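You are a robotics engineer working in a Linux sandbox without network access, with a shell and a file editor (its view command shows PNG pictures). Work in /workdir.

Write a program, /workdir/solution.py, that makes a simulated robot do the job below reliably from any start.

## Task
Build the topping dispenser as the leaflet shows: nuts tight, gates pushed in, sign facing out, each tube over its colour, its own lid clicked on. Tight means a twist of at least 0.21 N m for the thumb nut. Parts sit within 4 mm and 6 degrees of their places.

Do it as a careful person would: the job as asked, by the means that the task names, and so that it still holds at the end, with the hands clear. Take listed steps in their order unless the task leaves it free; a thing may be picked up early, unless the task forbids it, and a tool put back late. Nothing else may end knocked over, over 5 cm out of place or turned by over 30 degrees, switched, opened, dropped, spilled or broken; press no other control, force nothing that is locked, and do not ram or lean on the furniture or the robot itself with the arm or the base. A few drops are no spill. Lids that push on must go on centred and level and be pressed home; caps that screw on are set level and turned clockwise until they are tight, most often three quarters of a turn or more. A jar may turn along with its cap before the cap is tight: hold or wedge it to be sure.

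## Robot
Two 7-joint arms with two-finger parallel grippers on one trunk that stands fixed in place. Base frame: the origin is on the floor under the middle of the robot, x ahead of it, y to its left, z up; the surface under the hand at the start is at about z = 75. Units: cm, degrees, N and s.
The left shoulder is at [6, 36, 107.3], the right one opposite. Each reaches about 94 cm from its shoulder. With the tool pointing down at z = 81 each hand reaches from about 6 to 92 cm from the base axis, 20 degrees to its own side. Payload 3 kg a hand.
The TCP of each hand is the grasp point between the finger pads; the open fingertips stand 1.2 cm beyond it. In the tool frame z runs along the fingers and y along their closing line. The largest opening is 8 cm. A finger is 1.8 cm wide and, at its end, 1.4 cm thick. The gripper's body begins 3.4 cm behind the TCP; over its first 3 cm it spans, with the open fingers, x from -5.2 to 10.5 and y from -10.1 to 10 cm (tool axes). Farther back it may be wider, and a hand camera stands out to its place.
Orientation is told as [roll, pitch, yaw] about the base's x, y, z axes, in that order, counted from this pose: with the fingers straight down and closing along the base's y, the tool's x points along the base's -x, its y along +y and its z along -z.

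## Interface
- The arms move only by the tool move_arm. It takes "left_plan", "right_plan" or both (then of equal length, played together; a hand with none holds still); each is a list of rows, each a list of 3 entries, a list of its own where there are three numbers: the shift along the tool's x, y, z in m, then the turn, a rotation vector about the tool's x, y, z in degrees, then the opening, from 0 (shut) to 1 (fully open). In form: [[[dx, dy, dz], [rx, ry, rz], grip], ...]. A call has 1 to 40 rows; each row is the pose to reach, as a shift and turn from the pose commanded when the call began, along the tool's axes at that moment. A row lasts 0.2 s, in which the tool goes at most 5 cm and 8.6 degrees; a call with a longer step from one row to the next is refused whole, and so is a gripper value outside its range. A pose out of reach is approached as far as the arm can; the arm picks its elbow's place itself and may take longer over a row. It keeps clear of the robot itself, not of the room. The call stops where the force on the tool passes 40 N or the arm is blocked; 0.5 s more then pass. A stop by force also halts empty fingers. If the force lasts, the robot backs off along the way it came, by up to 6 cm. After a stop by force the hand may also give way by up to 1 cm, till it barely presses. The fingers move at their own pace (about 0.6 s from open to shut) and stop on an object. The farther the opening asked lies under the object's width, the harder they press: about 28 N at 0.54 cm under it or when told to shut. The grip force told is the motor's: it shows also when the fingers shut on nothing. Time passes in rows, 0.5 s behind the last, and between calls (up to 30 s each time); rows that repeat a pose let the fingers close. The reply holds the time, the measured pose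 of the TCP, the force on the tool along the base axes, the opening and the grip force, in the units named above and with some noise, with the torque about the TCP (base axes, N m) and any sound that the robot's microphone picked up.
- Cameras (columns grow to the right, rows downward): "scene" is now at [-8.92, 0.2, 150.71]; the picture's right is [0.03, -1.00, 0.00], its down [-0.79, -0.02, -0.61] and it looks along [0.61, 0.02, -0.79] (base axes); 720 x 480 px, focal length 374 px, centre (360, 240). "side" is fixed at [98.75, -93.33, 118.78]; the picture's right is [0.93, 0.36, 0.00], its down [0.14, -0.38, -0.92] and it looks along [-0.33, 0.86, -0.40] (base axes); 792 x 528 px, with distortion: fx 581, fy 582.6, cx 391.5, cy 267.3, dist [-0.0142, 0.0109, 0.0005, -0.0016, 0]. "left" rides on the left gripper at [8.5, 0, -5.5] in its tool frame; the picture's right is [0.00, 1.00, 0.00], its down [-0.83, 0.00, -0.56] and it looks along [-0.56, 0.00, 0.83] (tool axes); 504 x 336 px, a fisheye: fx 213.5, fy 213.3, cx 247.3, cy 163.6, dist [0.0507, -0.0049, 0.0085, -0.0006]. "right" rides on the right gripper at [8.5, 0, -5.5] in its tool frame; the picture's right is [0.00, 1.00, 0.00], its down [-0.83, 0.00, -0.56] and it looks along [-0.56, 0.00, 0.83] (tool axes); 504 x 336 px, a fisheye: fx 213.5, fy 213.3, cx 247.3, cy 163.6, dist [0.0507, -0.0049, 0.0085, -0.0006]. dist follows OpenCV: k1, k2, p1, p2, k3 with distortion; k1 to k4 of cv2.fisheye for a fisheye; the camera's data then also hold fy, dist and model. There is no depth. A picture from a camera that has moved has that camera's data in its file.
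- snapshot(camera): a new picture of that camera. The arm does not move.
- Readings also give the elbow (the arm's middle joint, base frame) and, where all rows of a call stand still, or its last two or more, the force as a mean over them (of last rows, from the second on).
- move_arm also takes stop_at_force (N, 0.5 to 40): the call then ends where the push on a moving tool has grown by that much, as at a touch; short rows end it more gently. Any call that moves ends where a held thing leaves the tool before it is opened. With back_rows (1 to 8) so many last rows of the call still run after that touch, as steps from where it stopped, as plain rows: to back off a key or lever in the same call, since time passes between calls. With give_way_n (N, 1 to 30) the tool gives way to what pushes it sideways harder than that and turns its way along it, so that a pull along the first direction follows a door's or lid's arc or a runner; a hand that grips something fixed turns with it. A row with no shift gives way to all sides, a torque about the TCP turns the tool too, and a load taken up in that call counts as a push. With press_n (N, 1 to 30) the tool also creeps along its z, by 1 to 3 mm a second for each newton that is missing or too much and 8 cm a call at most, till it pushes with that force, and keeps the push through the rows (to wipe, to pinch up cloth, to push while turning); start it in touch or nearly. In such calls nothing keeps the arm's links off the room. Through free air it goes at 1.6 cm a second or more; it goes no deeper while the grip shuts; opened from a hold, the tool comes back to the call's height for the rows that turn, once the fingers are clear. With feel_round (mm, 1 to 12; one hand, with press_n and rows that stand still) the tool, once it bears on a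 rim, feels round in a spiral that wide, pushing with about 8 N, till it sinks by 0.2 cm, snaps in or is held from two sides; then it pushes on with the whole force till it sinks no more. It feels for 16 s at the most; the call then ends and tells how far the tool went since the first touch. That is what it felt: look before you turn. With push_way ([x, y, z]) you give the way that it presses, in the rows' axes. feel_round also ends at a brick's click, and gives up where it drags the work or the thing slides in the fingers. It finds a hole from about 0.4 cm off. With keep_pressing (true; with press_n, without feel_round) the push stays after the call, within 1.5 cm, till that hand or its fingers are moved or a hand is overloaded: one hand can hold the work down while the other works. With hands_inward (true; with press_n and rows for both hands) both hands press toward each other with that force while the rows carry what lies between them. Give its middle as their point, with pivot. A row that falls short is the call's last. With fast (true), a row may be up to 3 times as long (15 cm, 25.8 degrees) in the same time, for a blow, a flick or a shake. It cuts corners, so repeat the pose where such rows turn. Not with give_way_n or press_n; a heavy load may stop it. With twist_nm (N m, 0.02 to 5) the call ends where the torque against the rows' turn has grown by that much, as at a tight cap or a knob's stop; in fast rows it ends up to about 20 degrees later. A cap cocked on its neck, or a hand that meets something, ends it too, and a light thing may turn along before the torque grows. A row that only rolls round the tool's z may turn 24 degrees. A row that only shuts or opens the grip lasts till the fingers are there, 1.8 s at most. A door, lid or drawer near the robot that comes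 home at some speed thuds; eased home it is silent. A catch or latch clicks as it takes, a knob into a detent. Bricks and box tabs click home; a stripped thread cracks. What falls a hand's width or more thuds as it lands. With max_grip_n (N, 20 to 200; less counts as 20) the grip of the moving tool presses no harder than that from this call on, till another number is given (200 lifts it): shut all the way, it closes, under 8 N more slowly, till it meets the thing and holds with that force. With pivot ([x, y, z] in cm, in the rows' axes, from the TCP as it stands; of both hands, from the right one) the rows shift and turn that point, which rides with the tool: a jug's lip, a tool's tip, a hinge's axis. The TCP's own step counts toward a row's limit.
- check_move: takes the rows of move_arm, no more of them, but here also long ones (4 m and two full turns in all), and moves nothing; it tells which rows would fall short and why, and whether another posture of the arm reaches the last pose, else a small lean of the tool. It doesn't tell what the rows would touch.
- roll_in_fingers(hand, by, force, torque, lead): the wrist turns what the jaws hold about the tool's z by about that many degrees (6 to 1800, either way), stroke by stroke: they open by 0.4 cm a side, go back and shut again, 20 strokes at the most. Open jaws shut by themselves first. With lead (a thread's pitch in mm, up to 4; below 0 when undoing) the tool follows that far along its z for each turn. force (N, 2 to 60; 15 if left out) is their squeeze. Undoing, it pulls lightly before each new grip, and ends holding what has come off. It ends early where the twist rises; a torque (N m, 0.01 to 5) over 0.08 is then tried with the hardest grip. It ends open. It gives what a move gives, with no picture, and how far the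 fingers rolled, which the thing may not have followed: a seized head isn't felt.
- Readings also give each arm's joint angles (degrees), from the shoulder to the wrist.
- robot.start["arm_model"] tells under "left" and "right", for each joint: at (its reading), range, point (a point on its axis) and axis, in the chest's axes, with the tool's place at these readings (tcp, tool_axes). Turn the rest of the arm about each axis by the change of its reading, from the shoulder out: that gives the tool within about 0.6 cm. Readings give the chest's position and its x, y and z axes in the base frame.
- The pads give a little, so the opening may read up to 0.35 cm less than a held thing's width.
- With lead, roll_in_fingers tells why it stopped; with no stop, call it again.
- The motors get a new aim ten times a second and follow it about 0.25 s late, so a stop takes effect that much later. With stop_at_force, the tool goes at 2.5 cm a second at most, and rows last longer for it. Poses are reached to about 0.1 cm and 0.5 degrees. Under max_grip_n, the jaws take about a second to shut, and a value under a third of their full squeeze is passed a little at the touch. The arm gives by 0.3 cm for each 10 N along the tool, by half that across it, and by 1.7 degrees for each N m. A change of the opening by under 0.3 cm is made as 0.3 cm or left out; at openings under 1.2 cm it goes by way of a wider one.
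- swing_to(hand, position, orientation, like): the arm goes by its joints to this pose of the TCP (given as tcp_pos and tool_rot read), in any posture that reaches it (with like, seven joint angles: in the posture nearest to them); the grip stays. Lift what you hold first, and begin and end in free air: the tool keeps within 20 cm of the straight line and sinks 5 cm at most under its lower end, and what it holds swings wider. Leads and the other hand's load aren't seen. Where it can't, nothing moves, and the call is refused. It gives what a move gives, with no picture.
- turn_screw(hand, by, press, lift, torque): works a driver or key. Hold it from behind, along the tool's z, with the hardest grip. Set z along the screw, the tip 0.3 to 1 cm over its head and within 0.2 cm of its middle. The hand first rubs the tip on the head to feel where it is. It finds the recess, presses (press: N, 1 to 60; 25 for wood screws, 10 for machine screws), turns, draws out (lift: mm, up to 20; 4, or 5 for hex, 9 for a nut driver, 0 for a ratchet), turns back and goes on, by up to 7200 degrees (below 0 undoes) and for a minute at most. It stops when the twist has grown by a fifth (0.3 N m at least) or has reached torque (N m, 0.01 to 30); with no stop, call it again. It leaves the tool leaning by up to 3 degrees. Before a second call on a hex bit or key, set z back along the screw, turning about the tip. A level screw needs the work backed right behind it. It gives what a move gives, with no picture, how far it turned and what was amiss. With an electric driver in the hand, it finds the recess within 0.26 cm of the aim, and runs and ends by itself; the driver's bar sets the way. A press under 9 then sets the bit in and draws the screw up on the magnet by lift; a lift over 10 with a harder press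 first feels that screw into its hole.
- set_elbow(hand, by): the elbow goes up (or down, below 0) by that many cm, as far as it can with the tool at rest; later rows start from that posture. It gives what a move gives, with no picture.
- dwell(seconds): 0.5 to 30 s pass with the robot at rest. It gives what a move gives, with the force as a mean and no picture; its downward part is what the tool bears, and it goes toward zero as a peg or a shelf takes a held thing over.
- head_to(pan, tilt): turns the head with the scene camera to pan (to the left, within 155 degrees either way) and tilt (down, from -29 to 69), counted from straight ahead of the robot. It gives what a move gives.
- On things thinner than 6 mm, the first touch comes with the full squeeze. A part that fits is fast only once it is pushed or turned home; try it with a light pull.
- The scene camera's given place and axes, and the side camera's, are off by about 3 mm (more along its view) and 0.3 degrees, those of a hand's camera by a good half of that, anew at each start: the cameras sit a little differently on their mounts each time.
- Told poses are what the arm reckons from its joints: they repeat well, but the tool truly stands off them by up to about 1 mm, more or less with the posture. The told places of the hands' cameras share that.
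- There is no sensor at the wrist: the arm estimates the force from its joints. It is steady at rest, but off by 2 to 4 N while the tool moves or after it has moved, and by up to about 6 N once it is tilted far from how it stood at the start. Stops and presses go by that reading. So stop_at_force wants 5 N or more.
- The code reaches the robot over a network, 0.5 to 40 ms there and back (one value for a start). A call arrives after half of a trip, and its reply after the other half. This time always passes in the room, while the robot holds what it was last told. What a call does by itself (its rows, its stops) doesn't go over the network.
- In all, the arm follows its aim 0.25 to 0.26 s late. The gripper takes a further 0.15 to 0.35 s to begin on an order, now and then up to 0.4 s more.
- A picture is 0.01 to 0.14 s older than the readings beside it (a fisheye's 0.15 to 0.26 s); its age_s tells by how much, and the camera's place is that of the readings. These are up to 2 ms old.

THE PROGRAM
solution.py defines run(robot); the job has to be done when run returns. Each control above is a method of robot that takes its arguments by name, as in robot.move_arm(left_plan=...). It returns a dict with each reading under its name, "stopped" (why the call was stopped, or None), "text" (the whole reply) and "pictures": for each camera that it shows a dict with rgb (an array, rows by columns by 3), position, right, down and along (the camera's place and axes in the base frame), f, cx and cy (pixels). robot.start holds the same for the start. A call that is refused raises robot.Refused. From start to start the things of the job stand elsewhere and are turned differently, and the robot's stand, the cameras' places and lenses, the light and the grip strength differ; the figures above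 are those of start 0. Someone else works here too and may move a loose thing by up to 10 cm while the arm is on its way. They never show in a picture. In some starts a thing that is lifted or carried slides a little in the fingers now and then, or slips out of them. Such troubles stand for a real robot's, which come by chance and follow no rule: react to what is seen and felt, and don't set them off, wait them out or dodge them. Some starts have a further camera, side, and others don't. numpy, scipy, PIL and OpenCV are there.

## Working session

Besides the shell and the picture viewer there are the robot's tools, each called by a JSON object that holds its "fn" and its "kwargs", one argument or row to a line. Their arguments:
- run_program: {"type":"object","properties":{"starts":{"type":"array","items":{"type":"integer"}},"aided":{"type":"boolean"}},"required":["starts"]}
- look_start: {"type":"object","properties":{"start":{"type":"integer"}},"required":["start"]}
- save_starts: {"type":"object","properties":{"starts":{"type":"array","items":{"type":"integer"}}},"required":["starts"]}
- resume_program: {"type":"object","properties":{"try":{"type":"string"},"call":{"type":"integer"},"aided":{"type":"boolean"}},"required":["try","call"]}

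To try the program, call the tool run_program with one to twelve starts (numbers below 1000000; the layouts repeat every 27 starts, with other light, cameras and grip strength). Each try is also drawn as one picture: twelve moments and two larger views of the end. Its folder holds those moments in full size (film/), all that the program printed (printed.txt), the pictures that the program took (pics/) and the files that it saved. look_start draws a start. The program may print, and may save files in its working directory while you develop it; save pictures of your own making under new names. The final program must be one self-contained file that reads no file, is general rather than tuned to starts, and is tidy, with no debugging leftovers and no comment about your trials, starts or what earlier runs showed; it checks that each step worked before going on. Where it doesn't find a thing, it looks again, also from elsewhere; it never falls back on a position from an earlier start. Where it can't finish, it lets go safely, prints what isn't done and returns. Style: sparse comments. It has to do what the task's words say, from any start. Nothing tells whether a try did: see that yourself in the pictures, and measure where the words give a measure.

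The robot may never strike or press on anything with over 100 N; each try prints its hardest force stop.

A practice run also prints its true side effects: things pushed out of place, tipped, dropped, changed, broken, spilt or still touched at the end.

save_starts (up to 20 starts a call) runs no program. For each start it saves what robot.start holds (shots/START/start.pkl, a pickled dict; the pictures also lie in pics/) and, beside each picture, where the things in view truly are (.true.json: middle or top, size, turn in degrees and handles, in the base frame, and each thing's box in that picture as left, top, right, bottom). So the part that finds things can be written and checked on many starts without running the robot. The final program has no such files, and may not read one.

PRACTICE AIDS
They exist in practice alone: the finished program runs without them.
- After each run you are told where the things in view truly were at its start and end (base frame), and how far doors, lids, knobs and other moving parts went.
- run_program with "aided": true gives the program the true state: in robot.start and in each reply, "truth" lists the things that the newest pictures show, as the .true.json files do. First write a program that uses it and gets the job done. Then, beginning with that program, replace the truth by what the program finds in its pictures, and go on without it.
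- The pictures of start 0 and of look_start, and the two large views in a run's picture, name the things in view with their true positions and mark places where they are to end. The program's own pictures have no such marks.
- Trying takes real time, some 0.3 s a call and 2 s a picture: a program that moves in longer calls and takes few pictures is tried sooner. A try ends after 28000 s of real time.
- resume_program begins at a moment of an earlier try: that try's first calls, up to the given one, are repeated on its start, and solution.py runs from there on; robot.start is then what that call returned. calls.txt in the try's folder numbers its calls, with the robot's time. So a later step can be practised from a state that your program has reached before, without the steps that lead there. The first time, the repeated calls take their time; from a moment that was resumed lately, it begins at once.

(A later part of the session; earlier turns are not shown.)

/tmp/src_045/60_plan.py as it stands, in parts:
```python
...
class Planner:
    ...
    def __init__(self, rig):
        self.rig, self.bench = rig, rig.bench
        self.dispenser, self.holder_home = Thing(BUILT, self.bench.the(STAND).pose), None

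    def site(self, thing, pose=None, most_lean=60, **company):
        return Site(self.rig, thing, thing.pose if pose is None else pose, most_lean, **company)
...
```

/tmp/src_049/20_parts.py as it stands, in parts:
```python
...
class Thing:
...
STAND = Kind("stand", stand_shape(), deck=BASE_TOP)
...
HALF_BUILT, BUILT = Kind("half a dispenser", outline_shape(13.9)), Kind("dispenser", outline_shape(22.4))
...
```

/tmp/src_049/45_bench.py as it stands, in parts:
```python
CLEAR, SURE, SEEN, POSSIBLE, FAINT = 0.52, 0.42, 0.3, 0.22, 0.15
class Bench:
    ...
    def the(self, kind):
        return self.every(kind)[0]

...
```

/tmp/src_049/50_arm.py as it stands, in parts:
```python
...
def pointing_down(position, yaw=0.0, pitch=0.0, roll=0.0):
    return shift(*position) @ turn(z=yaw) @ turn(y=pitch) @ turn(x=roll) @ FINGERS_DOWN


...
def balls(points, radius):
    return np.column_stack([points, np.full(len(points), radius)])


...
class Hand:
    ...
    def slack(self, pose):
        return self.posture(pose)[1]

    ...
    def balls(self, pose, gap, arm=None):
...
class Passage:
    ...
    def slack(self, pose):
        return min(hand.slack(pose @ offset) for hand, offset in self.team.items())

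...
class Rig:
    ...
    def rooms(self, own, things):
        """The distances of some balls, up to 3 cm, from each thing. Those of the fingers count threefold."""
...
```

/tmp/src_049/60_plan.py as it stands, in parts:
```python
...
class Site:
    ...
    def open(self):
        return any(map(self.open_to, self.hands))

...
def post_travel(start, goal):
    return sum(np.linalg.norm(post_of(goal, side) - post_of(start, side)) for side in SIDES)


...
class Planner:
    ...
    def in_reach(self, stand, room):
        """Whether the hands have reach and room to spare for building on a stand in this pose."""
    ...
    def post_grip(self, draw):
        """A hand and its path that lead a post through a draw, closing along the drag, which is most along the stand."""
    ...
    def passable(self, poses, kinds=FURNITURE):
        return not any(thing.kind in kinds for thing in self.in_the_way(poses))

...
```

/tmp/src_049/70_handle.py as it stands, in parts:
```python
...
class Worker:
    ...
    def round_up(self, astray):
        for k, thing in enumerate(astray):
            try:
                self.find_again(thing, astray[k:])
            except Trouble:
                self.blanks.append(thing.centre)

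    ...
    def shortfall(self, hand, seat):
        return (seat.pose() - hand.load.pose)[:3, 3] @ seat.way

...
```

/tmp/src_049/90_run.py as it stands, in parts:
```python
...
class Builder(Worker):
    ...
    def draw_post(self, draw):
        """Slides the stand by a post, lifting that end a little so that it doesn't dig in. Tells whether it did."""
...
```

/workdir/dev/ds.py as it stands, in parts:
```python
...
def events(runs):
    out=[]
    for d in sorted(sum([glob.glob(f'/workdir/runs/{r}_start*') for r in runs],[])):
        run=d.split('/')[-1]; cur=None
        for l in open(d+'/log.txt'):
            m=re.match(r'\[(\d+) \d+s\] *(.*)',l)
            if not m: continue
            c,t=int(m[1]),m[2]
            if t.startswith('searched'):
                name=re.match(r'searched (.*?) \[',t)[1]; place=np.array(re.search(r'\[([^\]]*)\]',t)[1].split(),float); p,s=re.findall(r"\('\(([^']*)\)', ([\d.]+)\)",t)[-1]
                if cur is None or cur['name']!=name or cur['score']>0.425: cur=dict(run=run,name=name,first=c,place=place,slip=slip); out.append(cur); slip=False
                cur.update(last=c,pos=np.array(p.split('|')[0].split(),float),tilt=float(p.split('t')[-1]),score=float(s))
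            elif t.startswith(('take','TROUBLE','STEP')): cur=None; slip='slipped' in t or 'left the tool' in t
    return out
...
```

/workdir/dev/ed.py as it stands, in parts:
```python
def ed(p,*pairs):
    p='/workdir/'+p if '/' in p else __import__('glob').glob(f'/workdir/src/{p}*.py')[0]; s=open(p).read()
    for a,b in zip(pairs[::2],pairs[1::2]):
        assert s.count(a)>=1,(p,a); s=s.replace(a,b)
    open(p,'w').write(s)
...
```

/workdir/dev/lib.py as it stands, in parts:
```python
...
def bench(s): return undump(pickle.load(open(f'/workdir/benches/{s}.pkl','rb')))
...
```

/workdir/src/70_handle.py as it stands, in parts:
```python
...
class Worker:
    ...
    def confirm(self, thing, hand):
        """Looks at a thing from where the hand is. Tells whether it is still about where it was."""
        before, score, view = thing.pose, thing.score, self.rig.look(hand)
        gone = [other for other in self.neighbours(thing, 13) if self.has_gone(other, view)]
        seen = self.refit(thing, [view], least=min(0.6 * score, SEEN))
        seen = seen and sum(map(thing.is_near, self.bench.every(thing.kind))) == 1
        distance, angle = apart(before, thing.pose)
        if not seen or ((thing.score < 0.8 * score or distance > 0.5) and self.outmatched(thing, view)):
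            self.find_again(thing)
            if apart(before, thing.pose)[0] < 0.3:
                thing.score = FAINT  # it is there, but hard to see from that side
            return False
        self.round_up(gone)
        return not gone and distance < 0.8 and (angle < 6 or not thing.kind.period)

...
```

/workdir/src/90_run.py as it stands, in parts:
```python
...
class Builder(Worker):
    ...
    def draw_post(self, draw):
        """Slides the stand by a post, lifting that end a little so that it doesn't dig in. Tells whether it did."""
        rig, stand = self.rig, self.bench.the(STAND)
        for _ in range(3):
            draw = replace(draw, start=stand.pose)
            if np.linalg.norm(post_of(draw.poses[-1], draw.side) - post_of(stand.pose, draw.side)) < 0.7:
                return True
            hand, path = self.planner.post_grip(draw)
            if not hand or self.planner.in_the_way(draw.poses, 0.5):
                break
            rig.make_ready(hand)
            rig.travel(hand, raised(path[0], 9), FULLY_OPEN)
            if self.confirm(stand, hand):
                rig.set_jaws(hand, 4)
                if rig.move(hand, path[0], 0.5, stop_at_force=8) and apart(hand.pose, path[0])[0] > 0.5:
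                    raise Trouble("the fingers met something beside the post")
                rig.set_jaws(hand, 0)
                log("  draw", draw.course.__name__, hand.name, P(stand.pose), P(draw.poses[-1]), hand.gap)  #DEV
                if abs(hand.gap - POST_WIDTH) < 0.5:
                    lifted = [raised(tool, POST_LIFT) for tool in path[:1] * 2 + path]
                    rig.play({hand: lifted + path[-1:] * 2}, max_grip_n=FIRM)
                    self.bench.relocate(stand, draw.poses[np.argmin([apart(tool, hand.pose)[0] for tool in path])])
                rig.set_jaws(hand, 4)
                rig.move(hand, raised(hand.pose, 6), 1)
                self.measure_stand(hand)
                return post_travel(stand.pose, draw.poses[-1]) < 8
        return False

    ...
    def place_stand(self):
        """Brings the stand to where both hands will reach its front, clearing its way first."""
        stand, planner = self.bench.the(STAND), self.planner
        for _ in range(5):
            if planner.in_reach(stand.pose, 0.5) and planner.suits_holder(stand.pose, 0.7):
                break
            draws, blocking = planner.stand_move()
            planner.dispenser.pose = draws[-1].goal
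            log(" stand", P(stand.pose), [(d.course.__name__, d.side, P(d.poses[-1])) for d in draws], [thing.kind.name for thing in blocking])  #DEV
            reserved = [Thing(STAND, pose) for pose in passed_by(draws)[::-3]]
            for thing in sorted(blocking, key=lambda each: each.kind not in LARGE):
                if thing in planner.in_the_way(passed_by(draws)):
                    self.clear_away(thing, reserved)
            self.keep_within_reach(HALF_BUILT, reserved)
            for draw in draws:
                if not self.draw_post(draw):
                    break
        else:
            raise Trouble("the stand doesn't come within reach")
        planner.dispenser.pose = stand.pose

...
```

```bash
cd /workdir && sed -n 330,620p src/70_handle.py
```

```text
                return True
        return False

    def nudge(self, thing, stroke):
        """Slides a part with the shut fingertips and sees where it has got to."""
        rig, hand, before = self.rig, stroke.hand, thing.centre
        log(" nudge", thing.kind.name, P(thing.pose), hand.name, P(stroke.tool), stroke.way, stroke.pressing, stroke.cost)  #DEV
        hover = thing.surface()[:, 2].max() + 4 - stroke.tool[2, 3]
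        hand.failures.append(stroke.tool)
        rig.make_ready(hand)
        rig.travel(hand, raised(stroke.tool, hover + 4), FULLY_OPEN)
        if self.confirm(thing, hand):
            tool = shift(*thing.centre - before) @ stroke.tool
            rig.set_jaws(hand, 0)
            self.reach_down(hand, thing, raised(tool, 0.6 * stroke.pressing), 0.5, 8)
            if stroke.pressing:
                rig.move(hand, raised(tool, -0.8), 0.1, stop_at_force=6)
            start = raised(hand.pose, -0.15 * stroke.pressing)
            rig.play({hand: [start] * 2 + between(start, shift(*stroke.way) @ start, 0.4, 5)}, stop_at_force=22)
            rig.move(hand, raised(hand.pose, hover), 0.5, stop_at_force=25)
            self.bench.relocate(thing, shift(*(hand.pose - start)[:2, 3]) @ thing.pose)
            self.find_again(thing)

    def aim(self, hand, seat):
        """Brings the load to the mouth of its seat, looking at both on the way."""
        rig, parent, views = self.rig, seat.parent, []
        for height in (6, 1.5):
            rig.move(hand, seat.hover(hand, height))
            views.append(rig.look(hand))
            self.check_hold(hand, views[-1])
            if (views[-1].sees(parent.surface(100), self.bench.blockers(parent)).mean() > 0.25
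                    and not self.refit(parent, views, FIXED if parent.kind is STAND else IN_PLACE, FAINT)):
                raise Trouble(f"the {parent.kind.name} isn't where it was")
        near, mouth = [seat.pose(seat.depth + short) @ inverse(hand.hold) for short in (0.8, 0.4)]
        if rig.move(hand, near, 0.5, max_grip_n=FIRM, stop_at_force=12) and apart(hand.pose, near)[0] > 0.3:
            raise Trouble(f"the {hand.load.kind.name} has met something before its seat")
        rig.settle_at(hand, mouth, apply(hand.hold, hand.load.kind.leads), seat.way)

    def shortfall(self, hand, seat):
        return (seat.pose() - hand.load.pose)[:3, 3] @ seat.way

    def slide_in(self, hand, seat):
        """Lowers the load into its seat, feeling round where it catches and pushing where it is tight, and lets go."""
        rig, home, mouth = self.rig, max(seat.stiff + 0.2, seat.depth / 6), max(seat.depth - 0.22, 0.2)
        rig.travel(hand, seat.hover(hand))
        for _ in range(3):
            self.aim(hand, seat)
            rig.move(hand, seat.pose(-0.3) @ inverse(hand.hold), 0.15, stop_at_force=7)
            log("  short", self.shortfall(hand, seat))  #DEV
            if self.shortfall(hand, seat) > mouth:
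                before = hand.pose  #DEV
                rig.play({hand: [hand.pose] * 3}, press_n=12, feel_round=3,
                         push_way=(seat.way @ hand.pose[:3, :3]).tolist())
                log("  felt", self.shortfall(hand, seat), difference(np.eye(4), inverse(before) @ hand.pose))  #DEV
            if home < self.shortfall(hand, seat) < mouth:
                rig.move(hand, seat.pose(-1) @ inverse(hand.hold), 0.15, stop_at_force=22)
                log("  pushed", self.shortfall(hand, seat))  #DEV
            short = self.shortfall(hand, seat)
            if short < home:
                return self.release(hand)
            rig.move(hand, shift(*seat.way * (short - seat.depth - 1.5)) @ hand.pose, 0.4)
        raise Trouble(f"the {hand.load.kind.name} doesn't go home")

    def bear_down(self, hand):
        """Presses on the stand, down and a little toward its middle, so that its far end bears a share too."""
        stand = self.bench.the(STAND).pose
        way = unit(-UP + 0.4 * stand[:3, 0] * np.sign((stand - hand.pose)[:3, 3] @ stand[:3, 0]))
        for force in BRACE_FORCES:
            if not self.bears_down(hand):
                self.rig.play({hand: [hand.pose] * 8}, press_n=force, keep_pressing=True, push_way=(way @ hand.pose[:3, :3]).tolist())
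        if not self.bears_down(hand):
            raise Trouble("the other hand doesn't bear on the stand")

    def bears_down(self, hand):
        return hand.reading("contact_force")[2] > 12

    @contextlib.contextmanager
    def held_down(self, hand, seat):
        """Has the other hand hold the stand down, as it would tip under a push from the front.

        At the end the load is either let go in its slot or drawn clear of it.
        """
        rig, helper = self.rig, self.rig.other(hand)
        rig.park(helper)
        rig.travel(hand, seat.hover(hand))
        rig.set_jaws(helper, BRACE_GAP)
        tool = next((tool for tool in self.planner.braces(helper, seat, hand.hold, 0.7)
                     if rig.route(helper.alone, helper.pose, raised(tool, 2))), None)
        if tool is None:
            hand.failures.append(seat.pose() @ inverse(hand.hold))
            raise Trouble("the other hand can't hold the stand")
        log("  brace", helper.name, P(inverse(self.bench.the(STAND).pose) @ tool), tool[:3, 2])  #DEV
        rig.travel(helper, raised(tool, 2))
        rig.settle_at(helper, raised(tool, 0.4))
        try:
            rig.move(helper, raised(tool, -0.4), 0.1, stop_at_force=6)
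            self.bear_down(helper)
            log("  braced", difference(tool, helper.pose), helper.reading("contact_force"))  #DEV
            yield
        finally:
            if hand.load and self.shortfall(hand, seat) < seat.depth - 1.5:
                self.release(hand)
            elif hand.load and self.shortfall(hand, seat) < seat.depth + 1:
                rig.move(hand, seat.pose(seat.depth + 1.5) @ inverse(hand.hold), 0.2)
            rig.move(helper, raised(tool, 2.5), 0.4)

    def shove(self, hand, seat, lag):
        """Pushes the load home in short steps that each correct its line, unless it lags at the mouth."""
        self.bear_down(self.rig.other(hand))
        commanded, mouth, start = hand.pose, seat.depth - 0.6, self.shortfall(hand, seat)
        unloaded = hand.reading("contact_force")
        for short in np.r_[np.arange(start - 0.5, mouth - 0.5, -0.25), spread(-0.5, min(start, mouth - 0.3), 0.5)[-2::-1]]:
            goal = seat.pose(short) @ inverse(hand.hold)
            commanded = commanded @ inverse(hand.pose) @ goal
            if self.rig.move(hand, goal, 0.13, stop_at_force=25):
                commanded = hand.pose
                break
            log("  shove", short, difference(np.eye(4), inverse(seat.pose(short)) @ hand.load.pose)[:4], hand.reading("contact_force"), self.rig.other(hand).reading("contact_force"))  #DEV
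            aside, ahead, _ = (unloaded - hand.reading("contact_force")) @ seat.pose()[:3, :3]
            if abs(aside) > 10 and 1.6 < short < mouth - 1:
                hand.failures.append(hand.pose)
                self.rig.move(hand, seat.pose(seat.depth + 1.5) @ inverse(hand.hold), 0.2)
                raise Trouble("the stand has given way")
            if (abs(aside) > 13 or ahead > 30 or self.shortfall(hand, seat) > max(short + lag, mouth)
                    or not self.bears_down(self.rig.other(hand))):
                break
        eased = seat.pose(max(self.shortfall(hand, seat) + 0.2, -0.2)) @ inverse(hand.hold)
        self.rig.move(hand, hand.pose @ inverse(commanded) @ eased, 0.3)

    def push_in(self, hand, seat):
        """Pushes the load into a slot that grips it, trying at several places of the mouth, and lets go."""
        with self.held_down(hand, seat):
            for x, z, lag in SLOT_TRIES:
                slot = replace(seat, offset=seat.offset @ shift(x, 0, z))
                self.aim(hand, slot)
                self.shove(hand, slot, lag)
                if self.shortfall(hand, slot) < seat.depth - 1.5:
                    return
                self.rig.move(hand, slot.pose(seat.depth + 1.5) @ inverse(hand.hold), 0.2)
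            raise Trouble(f"the {hand.load.kind.name} has missed its slot")

    def push_home(self, thing, grasp, seat):
        """Takes hold of a part again and pushes on while it is seen to stick out of its slot."""
        rig, hand = self.rig, grasp.hand
        for _ in range(3):
            views = [rig.look(hand), *self.measure_stand(hand)]
            self.refit(seat.parent, views, IN_PLACE, SURE)
            short = self.sticking_out(thing, seat, views)
            if short < 0.25:
                return
            thing.pose, hand.hold, hand.grip = seat.pose(short), grasp.hold, grasp.grip
            tool = thing.pose @ inverse(hand.hold)
            rig.set_jaws(hand, hand.grip.width + hand.grip.play)
            with self.held_down(hand, seat):
                rig.move(hand, raised(tool, 4), 1)
                self.reach_down(hand, thing, tool, 0.5, 8)
                rig.set_jaws(hand, 0)
                hand.load = thing
                self.shove(hand, seat, 0.8)

    def sticking_out(self, thing, seat, views):
        seen = max((examine(thing.kind, seat.pose(short), views, self.bench.others(thing), IN_SLOT, reach=9, starts=30)
                    for short in np.linspace(0, seat.depth, 11)), key=score_of)
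        log("  sticks out", difference(np.eye(4), inverse(seat.pose()) @ seen.pose), seen.score)  #DEV
        return (seat.pose() - seen.pose)[:3, 3] @ seat.way if seen.score > SEEN else 0

    def come_over(self, point, opening):
        """Brings the handier hand over a point, pointing down, with its last joint in the middle of its range."""
        tool = pointing_down(point)
        hand = max(self.rig.hands, key=lambda each: 10 * min(each.slack(tool), 4) + each.side * point[1]
                   - apart(each.pose, tool)[0] / 3)
        tool = tool @ turn(z=hand.side * (hand.posture(tool)[0][6] + 45))
        self.rig.make_ready(hand)
        self.rig.travel(hand, raised(tool, 3), opening)
        return hand, tool

    def roll(self, hand, tool, angle, squeeze):
        """Winds the wrist back and rolls a nut by one stroke, clear of the joint's limits. Tells whether it is tight."""
        rig, tool = self.rig, raised(tool, hand.pose[2, 3] - tool[2, 3])
        start = -hand.side * (hand.posture(hand.pose)[0][6] + 45)
        path = [tool @ turn(z=part) for part in np.linspace(start, -angle / 2, int(abs(start + angle / 2) / 8) + 2)]
        rig.play({hand: path + path[-1:]})
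        rig.raise_elbow(hand, 2)
        reply = rig.call("roll_in_fingers", hand=hand.name, by=angle, force=squeeze, lead=np.sign(angle) * NUT_LEAD,
                         torque=NUT_TORQUE if angle > 0 else 3 * NUT_TORQUE)
        log("  rolled", hand.reading("joint angles"))  #DEV
        hand.opening = hand.gap
        return "torque asked for" in (reply["stopped"] or "")

    def screw(self, nut, strokes):
        rig = self.rig
        hand, tool = self.come_over(apply(nut.pose, (0, 0, 2.65)), 4.6)
        rig.settle_at(hand, tool)
        tight = any(self.roll(hand, tool, *stroke) for stroke in strokes)
        rig.move(hand, raised(hand.pose, 9), 1.5)
        self.measure_stand(hand)
        return tight

    def tighten(self, nut):
        """Screws a nut down. One that stops short of the bridge is undone a little first."""
        for strokes in (SCREWING, UNSCREWING + SCREWING):
            if self.screw(nut, strokes) and self.touch(apply(nut.pose, (0, 0, NUT_HEIGHT)), 6) < 0.3:
                return
        raise Trouble("the thumb nut doesn't get tight on the bridge")

    def touch(self, point, force):
        """Presses down at a point with the shut fingers. Gives how far over it they stop."""
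        rig = self.rig
        hand, tool = self.come_over(point + FINGERTIP * UP, 0)
        rig.settle_at(hand, raised(tool, 1.5))
        rig.move(hand, raised(tool, -2.3), 0.1, stop_at_force=force)
        height = hand.pose[2, 3] - tool[2, 3]
        rig.move(hand, raised(tool, 3), 0.5)
        log("  touched", height)  #DEV
        return height

    def click(self, lid):
        for force in (28, 37):
            height = self.touch(apply(lid.pose, (0, 0, 1.4)), force)
            log("  pressed", height, self.rig.heard)  #DEV
            if "snap" in self.rig.heard:
                break
        if height > (0.35 if "snap" in self.rig.heard else 0.15):
            raise Trouble(f"the {lid.kind.name} doesn't click on")

    def fetch(self, thing, target):
        """Takes a thing by a grasp that also suits the site that target(thing) gives, changing its hold if need be."""
        def direct():
            return self.planner.grasp(self.planner.site(thing), target(thing))

        if not direct():
            self.make_room(thing)
            for _ in range(4):
                if thing.kind.long and tilt_of(thing.pose) > 130 and self.planner.handover(thing)[0]:
                    self.turn_over(thing)
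                elif not direct():
                    self.relay(thing, lambda: self.planner.stopover(thing, target(thing)))
        return self.take(thing, direct)

    def install(self, things, seat):
        """Fits the handiest of some like parts and returns it."""
        planner, target = self.planner, partial(self.planner.target, seat=seat)
        grasps = {thing: planner.grasp(planner.site(thing), target(thing)) for thing in things}
        thing = min(list(filter(seat.has_hold_of, things)) or things,
                    key=lambda each: grasps[each].cost if grasps[each] else 2000 - planner.site(each).open())
        if seat.has_hold_of(thing):
            grasp = grasps[thing] or planner.grasp(planner.site(thing), planner.site(thing, seat.pose()))
        else:
            grasp = self.fetch(thing, target)
            (self.push_in if seat.gripping else self.slide_in)(grasp.hand, seat)
        if seat.gripping:
            self.push_home(thing, grasp, seat)
        thing.pose = seat.pose()
        if not self.in_place(thing, grasp.hand, seat.stiff):
            self.rig.lost.append(thing)
            raise Trouble(f"the {thing.kind.name} isn't in its place")
        thing.parent = seat.parent
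        return thing

    def in_place(self, thing, hand, proud=0.0):
        """Whether a part is seen where it belongs, from where the hand is or else from round it."""
        for look in (lambda: [self.rig.look(hand)], lambda: self.look_round(hand, thing.centre)):
            seen = examine(thing.kind, raised(thing.pose, proud / 2), look(), self.bench.others(thing), ASKEW,
                           reach=15, starts=100)
            distance, angle = apart(raised(thing.pose, proud / 2), seen.pose)
            log("  seated", difference(thing.pose, seen.pose), seen.score)  #DEV
            sway = np.linalg.norm(thing.kind.shape.skin @ (seen.pose - thing.pose)[:3, :3].T, axis=1).max()
            if seen.score > POSSIBLE and distance < 0.5 + proud / 2 and angle < 8 and (sway < 0.6 or thing.kind not in LARGE):
                return True
        return False

    def recover(self):
        """Puts down what the hands still hold after a trouble, and looks for what has got lost or moved."""
        rig = self.rig
        for hand in rig.hands:
            if hand.load:
                self.set_aside(hand)
            elif hand.opening < FULLY_OPEN:
                rig.set_jaws(hand, hand.gap + (hand.opening == 0))
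                if hand.pose[2, 3] < 104 and hand.slack(raised(hand.pose, 4)) > 0:
                    with contextlib.suppress(Trouble):
                        rig.move(hand, raised(hand.pose, 4), 1)
        self.measure_stand(self.nearer_hand(self.bench.the(STAND).centre))
        while rig.lost:
            self.find_again(rig.lost[-1])
            rig.lost.pop()
```

```bash
cd /workdir && grep -n "def " src/60_plan.py && sed -n '/^class Draw/,/^class Planner/p' src/60_plan.py && sed -n '/^class Planner/,/def site/p' src/60_plan.py && sed -n '/def post_grip/,/def holder_move/p' src/60_plan.py; cat /tmp/t6.py
```

```text
27:    def pose(self, short=0.0):
30:    def hover(self, hand, height=6):
33:    def has_hold_of(self, thing):
39:    def way(self):
65:def tool_on_part(grip, yaw, pitch):
69:def tips_at(point, yaw, pitch):
76:    def __init__(self, rig, thing, pose, most_lean=60, ignored=(), foreseen=(), makeshift=False):
86:    def strain(self, hand, tool, spare=0.4):
98:    def crowding(self, hand, tool, gap):
115:    def effort(self, hand, tool):
120:    def stance(self, hand, grip, yaw, pitch):
134:    def open_to(self, hand):
138:    def open(self):
141:    def takers(self):
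145:def post_of(stand, side):
149:def post_travel(start, goal):
153:def swivelled(pose, pivot, angle):
157:def heel_of(stand, side):
162:def towed(stand, side, goal):
176:def swung(stand, side, goal):
191:    def poses(self):
195:def passed_by(draws):
202:    def __init__(self, rig):
206:    def site(self, thing, pose=None, most_lean=60, **company):
209:    def imagined(self, things):
216:    def finished(self, stand, outline=BUILT):
219:    def shut_in(self, thing, outline):
224:    def target(self, thing, seat):
232:    def pushers(self, thing, seat):
241:    def grasp(self, source, target):
255:    def can_carry(self, thing, grasp):
259:    def resting_places(self, thing, rest, near, reserved=(), teams=()):
271:    def upendings(self, thing, pose):
280:    def handover(self, thing):
291:    def righting(self, thing, pose):
303:    def stopover(self, thing, target=None, reserved=(), makeshift=False):
331:    def vacancy(self, thing, reserved):
343:    def parking(self, hand):
355:    def crowders(self, thing):
366:    def ways_out(self, thing):
381:    def stroke(self, thing):
387:        def starts(*point):
393:        def along(way, point, extra):
412:    def braces(self, hand, seat, hold, least_room):
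431:    def sign_team(self, stand, wider=0.0):
437:    def stand_slack(self, stand):
447:    def in_reach(self, stand, room):
458:    def post_grip(self, draw):
472:    def in_the_way(self, poses, margin=1.5):
481:    def passable(self, poses, kinds=FURNITURE):
484:    def stand_ways(self, first, goals):
500:    def openings(self, stand, goals):
502:        def possible(course, start, ends):
506:        def swings(start):
514:    def suits_holder(self, stand, room):
521:    def stand_move(self):
536:    def sign_in_reach(self, pose, room):
546:    def over_sign(self, pose):
549:    def sign_way(self, start):
556:    def holder_move(self, *rooms):
class Draw:
    """One move of the stand by the post on one side."""
    course: callable
    side: int
    start: np.ndarray
    goal: np.ndarray

    @cached_property
    def poses(self):
        return self.course(self.start, self.side, self.goal)


def passed_by(draws):
    return [pose for draw in draws for pose in draw.poses]


class Planner:
class Planner:
    """Chooses grasps, stopovers and the stand's place. It moves nothing."""

    def __init__(self, rig):
        self.rig, self.bench = rig, rig.bench
        self.dispenser, self.holder_home, self.sign_tries = Thing(BUILT, self.bench.the(STAND).pose), None, []

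    def site(self, thing, pose=None, most_lean=60, **company):
    def post_grip(self, draw):
        """A hand and its path that lead a post through a draw, closing along the drag, which is most along the stand."""
        posts = np.array([post_of(pose, draw.side) for pose in draw.poses])
        drags = [way + 3 * (way @ pose[:3, 0]) * pose[:3, 0] for way, pose in zip(np.gradient(posts, axis=0), draw.poses)]
        headings = [np.degrees(np.arctan2(y, x)) for x, y, _ in drags]
        things = [self.bench.wall, *self.bench.every(*FURNITURE, TUBE)]
        for pitch, hand, yaw in itertools.product((0, -15, 15, -30, 30), self.rig.hands, (-90, 90)):
            path = [pointing_down(post, heading + yaw, pitch) for post, heading in zip(posts, headings)]
            checked = path[::3] + [path[-1], raised(path[0], 8), raised(path[-1], 8)]
            if (all(hand.slack(tool) > 0.8 for tool in checked)
                    and all(self.rig.rooms(hand.balls(tool, 4), things).min() > 0.8 for tool in checked)):
                return hand, path
        return None, None

    def in_the_way(self, poses, margin=1.5):
        things = self.bench.others(self.bench.the(STAND))
        skins = [thing.surface(int(12 * thing.kind.shape.radius)) for thing in things]
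        points, base = np.vstack(skins), STAND.shape.solids[0]
        room = np.min([base.distance(apply(inverse(pose), points) * (1, 1, 0)) for pose in poses[::-3]], axis=0)
        owners = np.repeat(np.arange(len(things)), list(map(len, skins)))
        before = base.distance(apply(inverse(poses[0]), points) * (1, 1, 0))
        return list({things[k].parent or things[k]: k for k in owners[room < np.minimum(margin, before - 0.2)]})

    def passable(self, poses, kinds=FURNITURE):
        return not any(thing.kind in kinds for thing in self.in_the_way(poses))

    def stand_ways(self, first, goals):
        """Ways that begin with the given draws and go on to a goal, with the parts in their way, the easiest first."""
        start = first[-1].poses[-1] if first else self.bench.the(STAND).pose
        queue = sorted((post_travel(start, goal), k, side, None) for k, goal in enumerate(goals) for side in SIDES)
        while queue:
            length, k, side, way = heapq.heappop(queue)
            if way:
                yield way
                continue
            tow = Draw(towed, side, start, goals[k])
            draws = [*first, tow, Draw(swung, -side, tow.poses[-1], goals[k])]
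            if self.passable(passed_by(draws), FIXTURES):
                blocking = self.in_the_way(passed_by(draws))
                cost = length + sum(45 if thing.kind is HOLDER else 5 + 2 * thing.kind.shape.radius for thing in blocking)
                heapq.heappush(queue, (cost, k, side, (draws, blocking)))

    def openings(self, stand, goals):
        """Draws that may bring the stand out of a tight spot, beginning with none."""
        def possible(course, start, ends):
            draws = [Draw(course, side, start, end) for end in ends for side in SIDES]
            return [draw for draw in draws if self.passable(draw.poses) and self.post_grip(draw)[0]]

        def swings(start):
            return possible(swung, start, [start @ turn(z=way * angle) for angle in (25, 50, 80) for way in SIDES])

        yield []
        tows = possible(towed, stand, [shift(*12 * turn(z=yaw)[:3, 0]) @ stand for yaw in range(90, 271, 45)])
        ways = [[draw] for draw in tows + swings(stand)] + [[tow, swing] for tow in tows for swing in swings(tow.poses[-1])]
        yield from sorted(ways, key=lambda way: 40 * len(way) + min(post_travel(way[-1].poses[-1], goal) for goal in goals))

    def suits_holder(self, stand, room):
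        """Whether a dispenser in this pose lets the sign be taken and its holder be put back."""
        later, holder = self.finished(stand), self.bench.the(HOLDER)
        home = Thing(HOLDER, holder.pose if self.holder_home is None else self.holder_home)
        return (Thing(STAND, stand).distance(home.surface(100)).min() > 0.3 and later.site(holder, home.pose).open()
                and later.holder_move(room))

    def stand_move(self):
        """Draws that bring the stand within reach, and the parts to clear away before."""
        stand = self.bench.the(STAND).pose
        poses = [shift(x, y, stand[2, 3]) @ turn(z=side * 90 + yaw) for x in np.arange(45, 77, 1.5)
                 for y in range(-24, 25, 2) for side in SIDES for yaw in range(-30, 31, 10)]
        for room in (1.5, 0.9):
            goals, unfit = [pose for pose in poses if self.in_reach(pose, room) and self.passable([stand, pose])], set()
            for first in self.openings(stand, goals) if goals else ():
                for draws, blocking in self.stand_ways(first, goals):
                    if id(draws[-1].goal) not in unfit and all(self.post_grip(draw)[0] for draw in draws):
                        if self.suits_holder(draws[-1].goal, min(room, 1.2)):
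                            return draws, blocking
                        unfit.add(id(draws[-1].goal))
        raise Trouble("there is no place for the stand")

    def sign_in_reach(self, pose, room):
        """Whether both hands can take the sign in this pose."""
        stand, sign = self.bench.the(STAND).pose, self.bench.the(SIGN)
        things = [self.bench.wall, *self.bench.others(sign, self.bench.the(HOLDER))]
        tools = {hand: pose @ offset for hand, offset in self.sign_team(stand, 1).items()}
        return (all(hand.slack(raised(tool, height)) > room for hand, tool in tools.items() for height in (0, 6))
                and all(self.rig.rooms(hand.balls(tool, FULLY_OPEN), things).min() > room for hand, tool in tools.items())
                and self.rig.arms_apart(tools) > 1.2 + room
                and all(self.rig.free_above(hand.balls(tool, FULLY_OPEN), things, 0.7 * room) for hand, tool in tools.items()))

    def over_sign(self, pose):
        return {hand: raised(pose @ offset, 4) for hand, offset in self.sign_team(self.bench.the(STAND).pose, 1).items()}

    def sign_way(self, start):
        """Whether the hands have free ways to the sign in this pose, and on with it to its clips."""
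        rig, stand = self.rig, self.bench.the(STAND).pose
        return (sum(apart(start, pose)[0] < 6 for pose in self.sign_tries) < 2
                and rig.route(self.sign_team(stand), raised(start, 2), raised(stand @ IN_CLIPS, 3), self.bench.the(SIGN))
                and rig.file_in(self.over_sign(start)))

    def holder_move(self, *rooms):
exec(open('/workdir/dev/lib.py').read())
B=builder('049_start177/state_01')
R=records('049_start177'); v,b=rview(R[max(k for k in R if k<=130)])
B.bench=B.rig.bench=b; pl=B.planner=Planner(B.rig); st=b.the(STAND)
goal=shift(63,-4,75)@turn(z=90)
for start in (st.pose, towed(st.pose,-1,goal)[-1]):
    d=Draw(swung,1,start,goal); h,path=pl.post_grip(d)
    print(P(start),P(d.poses[-1]),h and h.name,[t.kind.name for t in pl.in_the_way(d.poses,0.5)],[t.kind.name for t in pl.in_the_way(d.poses)])
    if h: print([round(h.slack(t),1) for t in path], [round(B.rig.rooms(h.balls(t,4),[b.wall,*b.every(*FURNITURE,TUBE)]).min(),1) for t in path])
cv2.imwrite('/tmp/m.png',plot(b,k=7,ghosts=[Thing(STAND,p) for p in d.poses[::4]]))
```

```bash
cd /workdir && sed -n 1,62p src/60_plan.py; for d in runs/049_* runs/047_*; do awk '/ take .*lid/{f=1} / take /&&!/lid/{f=0} f&&/short|felt|pushed/{print FILENAME": "substr($0,1,90)}' $d/log.txt; done | sed 's#runs/##; s#/log.txt##' | awk '{printf "%s\n",$0}' | head -130
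```

```text
# ---------------------------------------------------------------- planning

PITCHES = [0] + [side * angle for angle in (10, 15, 20, 30, 38, 41, 45, 52, 60, 75, 90, 105, 120, 130, 150) for side in SIDES]
FIXTURES = (LEAFLET, EASEL_FOOT, RACK)
FURNITURE = (*FIXTURES, HOLDER, SIGN)
IN_CLIPS = shift(0, CLIP_Y, BASE_TOP)
SIGN_SPAN, SIGN_LEAN, SIGN_SPLAY = 14.15, 26.5, 6
BRACES = ((PITCH, ROW_Y, 13.9, 0), (14.3, -4.6, BASE_TOP, 0.3), (POST_X, ROW_Y, 12.4, 1.5))  # x, y, z and a cost
BRACE_GAP = 1.5
MOST_INWARD = 60
POST_GRIP_Z, POST_WIDTH, POST_LIFT = 8.9, 1.8, 0.4


@dataclass
class Seat:
    """Where a part belongs on its parent, how deep it goes in along which of its axes, and how much of that is stiff."""
    parent: Thing
    offset: np.ndarray
    depth: float
    stiff: float = 0.0
    axis: tuple = (0, 0, -1)
    gripping: bool = False
    hands: list = None

    def pose(self, short=0.0):
        return self.parent.pose @ self.offset @ shift(*-short * np.array(self.axis))

    def hover(self, hand, height=6):
        return raised(self.pose(self.depth + 1.5) @ inverse(hand.hold), height)

    def has_hold_of(self, thing):
        short = (self.pose() - thing.pose)[:3, 3] @ self.way
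        distance, angle = apart(self.pose(short), thing.pose)
        return self.gripping and -1 < short < self.depth and distance < 0.8 and angle < 15

    @property
    def way(self):
        return self.pose()[:3, :3] @ self.axis


@dataclass
class Grasp:
    """A way to bring a part to a goal: take is the tool in the part's frame, hold the part in the tool's."""
    cost: float
    hand: Hand
    grip: Grip
    take: np.ndarray
    hold: np.ndarray
    goal: np.ndarray


@dataclass
class Stroke:
    """A level move of the shut fingertips that pushes a part from behind, or drags it by pressing on its top."""
    cost: float
    hand: Hand
    tool: np.ndarray
    way: np.ndarray
    pressing: bool

049_start169: [1047 3428s]   short 0.33
049_start169: [1076 3505s]   short 0.46
049_start169: [1077 3521s]   pushed 0.45
049_start169: [1085 3543s]   short 0.56
049_start169: [1086 3558s]   pushed 0.44
049_start169: [1094 3580s]   short 0.47
049_start169: [1095 3594s]   pushed 0.39
049_start169: [1128 3698s]   short 0.56
049_start169: [1129 3710s]   pushed -0.08
049_start169: [1203 3859s]   short 0.60
049_start169: [1204 3946s]   felt 0.04 [-0.11  0.05  0.56  0.21 -0.6   0.2 ]
049_start170: [701 2535s]   short 0.57
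049_start170: [702 2548s]   pushed -0.06
049_start170: [729 2638s]   short 0.54
049_start170: [730 2658s]   pushed 0.30
049_start170: [757 2753s]   short 0.67
049_start170: [758 2773s]   felt 0.18 [-0.04 -0.14  0.5   0.08 -1.5  -0.1 ]
049_start171: [930 3363s]   short 0.65
049_start171: [931 3457s]   felt 0.05 [ 0.12  0.02  0.59  0.74 -0.3   0.79]
049_start171: [963 3538s]   short 0.63
049_start171: [964 3633s]   felt 0.10 [ 0.09 -0.16  0.53 -0.28 -1.6   1.1 ]
049_start171: [994 3706s]   short 0.55
049_start171: [995 3716s]   pushed 0.37
049_start171: [1005 3733s]   short 0.83
049_start171: [1006 3810s]   felt 0.07 [ 0.52  0.47  0.58  0.89 -1.21 -0.5 ]
049_start172: [737 2637s]   short 0.46
049_start172: [738 2654s]   pushed -0.01
049_start172: [769 2738s]   short 0.59
049_start172: [770 2840s]   felt 0.10 [-0.21 -0.25  0.46 -0.98 -0.4   0.49]
049_start172: [798 2941s]   short 0.62
049_start172: [799 3034s]   felt 0.08 [ 0.21 -0.13  0.51 -0.08 -0.6   0.1 ]
049_start173: [905 3152s]   short 0.39
049_start173: [906 3167s]   pushed -0.06
049_start173: [937 3253s]   short 0.41
049_start173: [938 3273s]   pushed -0.11
049_start173: [968 3367s]   short 0.59
049_start173: [969 3399s]   felt 0.08 [ 0.29 -0.11  0.46 -0.2  -0.   -0.  ]
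049_start174: [748 2729s]   short 0.62
049_start174: [749 2751s]   felt 0.13 [-0.17  0.04  0.47 -0.4  -2.9  -0.01]
049_start174: [782 2842s]   short 0.61
049_start174: [783 2864s]   felt 0.13 [-0.04 -0.08  0.48  0.2  -1.6   0.6 ]
049_start174: [819 2962s]   short 0.56
049_start174: [820 2976s]   pushed 0.04
049_start175: [796 2828s]   short 0.62
049_start175: [797 2854s]   felt 0.11 [0.02 0.06 0.51 0.2  0.1  0.1 ]
049_start175: [825 2931s]   short 0.58
049_start175: [826 2949s]   pushed 0.38
049_start175: [836 2975s]   short 0.05
049_start175: [867 3066s]   short 0.34
049_start176: [822 2951s]   short 0.67
049_start176: [823 2977s]   felt 0.11 [ 0.07 -0.07  0.56  0.   -1.8   0.1 ]
049_start176: [850 3053s]   short 0.57
049_start176: [851 3067s]   pushed 0.44
049_start176: [859 3085s]   short 0.73
049_start176: [860 3114s]   felt 0.10 [ 0.2   0.    0.6   0.5  -1.2   0.02]
049_start176: [887 3210s]   short 0.62
049_start176: [888 3234s]   felt 0.01 [ 0.18 -0.05  0.59  0.   -0.9   0.59]
049_start178: [673 2507s]   short 0.51
049_start178: [674 2547s]   pushed 0.50
049_start178: [685 2567s]   short 0.75
049_start178: [686 2626s]   felt 0.15 [ 0.22  0.04  0.56 -0.12 -0.31 -0.44]
049_start178: [720 2715s]   short 0.57
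049_start178: [721 2730s]   pushed 0.31
049_start178: [750 2829s]   short 0.34
049_start180: [721 2830s]   short 0.45
049_start180: [722 2842s]   pushed -0.05
049_start180: [755 2927s]   short 0.60
049_start180: [756 2954s]   felt 0.12 [ 0.04 -0.19  0.48 -0.5  -1.1   0.6 ]
049_start180: [784 3043s]   short 0.77
049_start180: [785 3088s]   felt -0.05 [ 0.26 -0.01  0.79  0.39 -1.4   0.5 ]
047_start160: [803 3177s]   short 0.21
047_start160: [837 3283s]   short 0.15
047_start160: [871 3379s]   short 0.57
047_start160: [872 3395s]   pushed -0.01
047_start161: [644 2882s]   short 0.18
047_start161: [673 2973s]   short 0.56
047_start161: [674 2988s]   pushed 0.11
047_start161: [702 3093s]   short 0.38
047_start161: [703 3109s]   pushed -0.11
047_start162: [746 3086s]   short 0.02
047_start162: [776 3182s]   short 0.47
047_start162: [777 3196s]   pushed -0.03
047_start162: [810 3311s]   short 0.23
047_start163: [817 3335s]   short 0.62
047_start163: [818 3446s]   felt 0.03 [ 0.19 -0.08  0.59 -0.1  -0.4  -0.3 ]
047_start163: [851 3544s]   short 0.50
047_start163: [852 3563s]   pushed -0.13
047_start163: [916 3730s]   short 0.53
047_start163: [917 3744s]   pushed -0.09
047_start164: [1078 4684s]   short 0.61
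047_start164: [1079 4702s]   felt 0.11 [ 0.   -0.01  0.5   0.1  -1.    0.1 ]
047_start164: [1109 4788s]   short 0.53
047_start164: [1110 4805s]   pushed 0.38
047_start164: [1118 4831s]   short 0.08
047_start164: [1147 4931s]   short 0.59
047_start164: [1148 4960s]   felt 0.00 [-0.05 -0.06  0.58 -0.   -0.8   0.  ]
047_start167: [924 3638s]   short 0.66
047_start167: [925 3754s]   felt 0.19 [-0.04 -0.5   0.47 -1.01 -0.89 -0.81]
047_start167: [954 3851s]   short 0.10
047_start167: [989 3952s]   short 0.41
047_start167: [990 3968s]   pushed -0.02
047_start168: [786 3268s]   short 0.53
047_start168: [787 3282s]   pushed 0.11
047_start168: [816 3381s]   short 0.25
047_start168: [851 3491s]   short 0.11
047_start179: [794 3168s]   short 0.54
047_start179: [795 3184s]   pushed 0.45
047_start179: [803 3207s]   short 0.82
047_start179: [804 3275s]   felt 0.01 [ 0.47  0.03  0.66  0.52 -0.81 -0.75]
047_start179: [835 3365s]   short 0.10
047_start179: [863 3443s]   short 0.70
047_start179: [864 3489s]   felt 0.10 [ 0.16  0.12  0.6   0.   -1.4  -0.  ]
```

```bash
cd /workdir && cat > /tmp/e50.py <<'EOF'
exec(open('/workdir/dev/ed.py').read())
ed('70',
"""            if self.shortfall(hand, seat) > mouth:
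                before""",
"""            if self.shortfall(hand, seat) > (min(home, mouth) if seat.stiff else mouth):
                before""",
"""        self.round_up(gone)
        return not gone and distance""",
"""        if score == FAINT:
            thing.score = FAINT
        self.round_up(gone)
        return not gone and distance""")
ed('60',
"""        self.dispenser, self.holder_home, self.sign_tries = Thing(BUILT, self.bench.the(STAND).pose), None, []
""",
"""        self.dispenser, self.holder_home = Thing(BUILT, self.bench.the(STAND).pose), None
        self.stand_tries, self.sign_tries = [], []
""",
"    def post_grip(self, draw):", "    def post_grip(self, draw, rooms=(0.8,)):",
"""        for pitch, hand, yaw in itertools.product((0, -15, 15, -30, 30), self.rig.hands, (-90, 90)):
            path = [pointing_down(post""",
"""        for room, pitch, hand, yaw in itertools.product(rooms, (0, -15, 15, -30, 30), self.rig.hands, (-90, 90)):
            path = [pointing_down(post""",
"""            if (all(hand.slack(tool) > 0.8 for tool in checked)
                    and all(self.rig.rooms(hand.balls(tool, 4), things).min() > 0.8 for tool in checked)):""",
"""            if (all(hand.slack(tool) > room for tool in checked)
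                    and all(self.rig.rooms(hand.balls(tool, 4), things).min() > room for tool in checked)):""",
"""            goals, unfit = [pose for pose in poses if self.in_reach(pose, room) and self.passable([stand, pose])], set()
""",
"""            goals = [pose for pose in poses if self.in_reach(pose, room) and self.passable([stand, pose])
                     and sum(post_travel(pose, tried) < 2 for tried in self.stand_tries) < 2]
            unfit = set()
""")
ed('90',
"hand, path = self.planner.post_grip(draw)", "hand, path = self.planner.post_grip(draw, (0.8, 0.3))",
"""            for draw in draws:
                if not self.draw_post(draw):
                    break
""",
"""            if not all(map(self.draw_post, draws)):
                planner.stand_tries.append(draws[-1].goal)
""")
EOF
python /tmp/e50.py && sed -n '/^def post_travel/,/^def swivelled/p' src/60_plan.py && python build.py && cat dev/dry.py | head -80
```

```text
def post_travel(start, goal):
    return sum(np.linalg.norm(post_of(goal, side) - post_of(start, side)) for side in SIDES)


def swivelled(pose, pivot, angle):
3256 lines
"""dry.py STATE|layout...: runs the planning and motion logic on a kinematic stand-in, with perfect sight."""
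exec(open('/workdir/dev/lib.py').read())
VERB='-v' in sys.argv; _S['quiet']=not VERB
class Dry(FakeRobot):
    width=0
    def answer(s,**k): return dict(stopped=None,text='',**k)
    def put(s,h,pose,q):
        s.rig.reply.update({h.name+'_tcp_pos':pose[:3,3].copy(),h.name+'_tool_rot':Rotation.from_matrix((pose@FINGERS_DOWN)[:3,:3]).as_euler('xyz',True),h.name+'_joint angles':q})
    def move_arm(s,**a):
        s.calls+=1
        for h in s.rig.hands:
            rows=a.get(h.name+'_plan')
            if not rows: continue
            p0=last=h.pose; q=h.reading('joint angles')
            for d,r,g in rows:
                pose=p0@shift(*np.array(d)*100)@turn(*r); dd,da=apart(last,pose); last=pose; s.rows+=1
                assert dd<5 and da<8.6,('long row',dd,da)
                for _ in range(2):
                    tool,pts,ax=h.chain(q); J=np.vstack([np.radians(np.cross(ax,tool[:3,3]-pts)).T,ax.T]); q=q+J.T@np.linalg.solve(J@J.T+1e-4*np.eye(6),difference(tool,pose))
                s.put(h,pose,q); T=[s.rig.bench.wall]+s.rig.bench.others(h.load,*[t for t in s.rig.bench.every(SIGN) if s.rig.other(h).load is t])
                if dd>.01 or da>.1:
                    own=h.balls(pose,h.gap,(pts[3],pts[4],ax[4]*np.sign(ax[4]@(pts[4]-pts[3])))); rm=s.rig.rooms(own,T)
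                    if rm.min()<-.05 and not (g==0 and T[rm.argmin()].kind in (STAND,*LIDS) and not h.load) and T[rm.argmin()].kind is not SIGN: log('HIT',T[rm.argmin()].kind.name,rm.min(),own[(T[rm.argmin()].distance(own[:,:3])-own[:,3]).argmin(),3],h.gap,[(f.name,f.lineno) for f in traceback.extract_stack()[4:-3]]); s.hits[(_S['step'],T[rm.argmin()].kind.name)]=round(min(rm.min(),s.hits.get((_S['step'],T[rm.argmin()].kind.name),0)),1)
            s.rig.reply[h.name+'_finger_gap']=g*8 if g else s.width
        return s.answer()
    def set_elbow(s,hand,by):
        h=s.rig.hands[hand=='right']; s.put(h,h.pose,np.array(h.posture(h.pose)[0])); return s.answer()
    def swing_to(s,hand,**a): return s.set_elbow(hand,0)
    def roll_in_fingers(s,hand,**a): s.rig.reply[hand+'_finger_gap']=3.75; return {'stopped':'torque asked for','text':'','fingers rolled':2200}
    def dwell(s,**a): return s.answer()
Rig.call=_call; Rig.look=lambda s,h:None
Worker.refit=lambda *a,**k:True; Worker.check_hold=lambda *a,**k:None; examine=lambda kind,pose,*a,**k:Thing(kind,pose)
exec(open('/workdir/dev/dry_stubs.py').read())
def dry(name):
    R=_S['R']=Dry(); R.calls=R.rows=0; R.hits={}; t0=time.time(); _S['step']=-1
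    if '/' in name: B=builder(name); first=int(name[-2:])
    else:
        B=Builder(FakeRobot()); b=B.bench=B.rig.bench=bench(name); B.planner=Planner(B.rig); first=1
        if not b.every(SIGN): b.things.append(Thing(SIGN,b.the(HOLDER).pose@IN_HOLDER))
        sg=[t for t in truth(name) if 'sign' in t['name']][0]
        if abs(wrapped(yaw_of(b.the(HOLDER).pose)-sg['yaw']))>90: b.the(HOLDER).pose=b.the(HOLDER).pose@turn(z=180)
        b.the(SIGN).pose=b.the(HOLDER).pose@IN_HOLDER; b.the(SIGN).parent=b.the(HOLDER)
        for t in b.things:
            if t.kind in SMALL+LARGE and tilt_of(t.pose)<5: t.pose[2,3]=75+(.65 if t.pose[2,3]>75.35 else 0)
    R.rig=B.rig; B.rig.robot=R
    if '/' not in name:
        for h in B.rig.hands: R.put(h,h.rest,np.array(h.posture(h.rest)[0]))
    out='ok'; notes=R.notes=[]
    for k,(nm,step) in enumerate(B.steps()):
        if k<first or k>LAST: continue
        _S['step']=k; log('STEP',k,nm); tag=name.split('/')[-1].split('_')[0]
        if tag!='state' and not os.environ.get('NOSAVE'): pickle.dump(_state(B),open('/workdir/runs/dry/%s_%02d.pkl'%(tag,k),'wb'))
        try: B.persist(step)
        except Trouble as e:
            out='FAIL %d %s: %s [%s]'%(k,nm,e,' '.join(f.name for f in traceback.extract_tb(e.__traceback__)[2:]))
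            if VERB: traceback.print_exc()
            break
    print(name,out,'calls',R.calls,'rows',R.rows,'%.0fs'%(time.time()-t0),' '.join(notes),' '.join('!%d:%s%.1f'%(a,b,v) for (a,b),v in R.hits.items()),flush=True); return B
LAST=int(os.environ.get('LAST',99))
if __name__=='__main__':
    for n in sys.argv[1:]:
        if n[0]!='-': B=dry(n)
```

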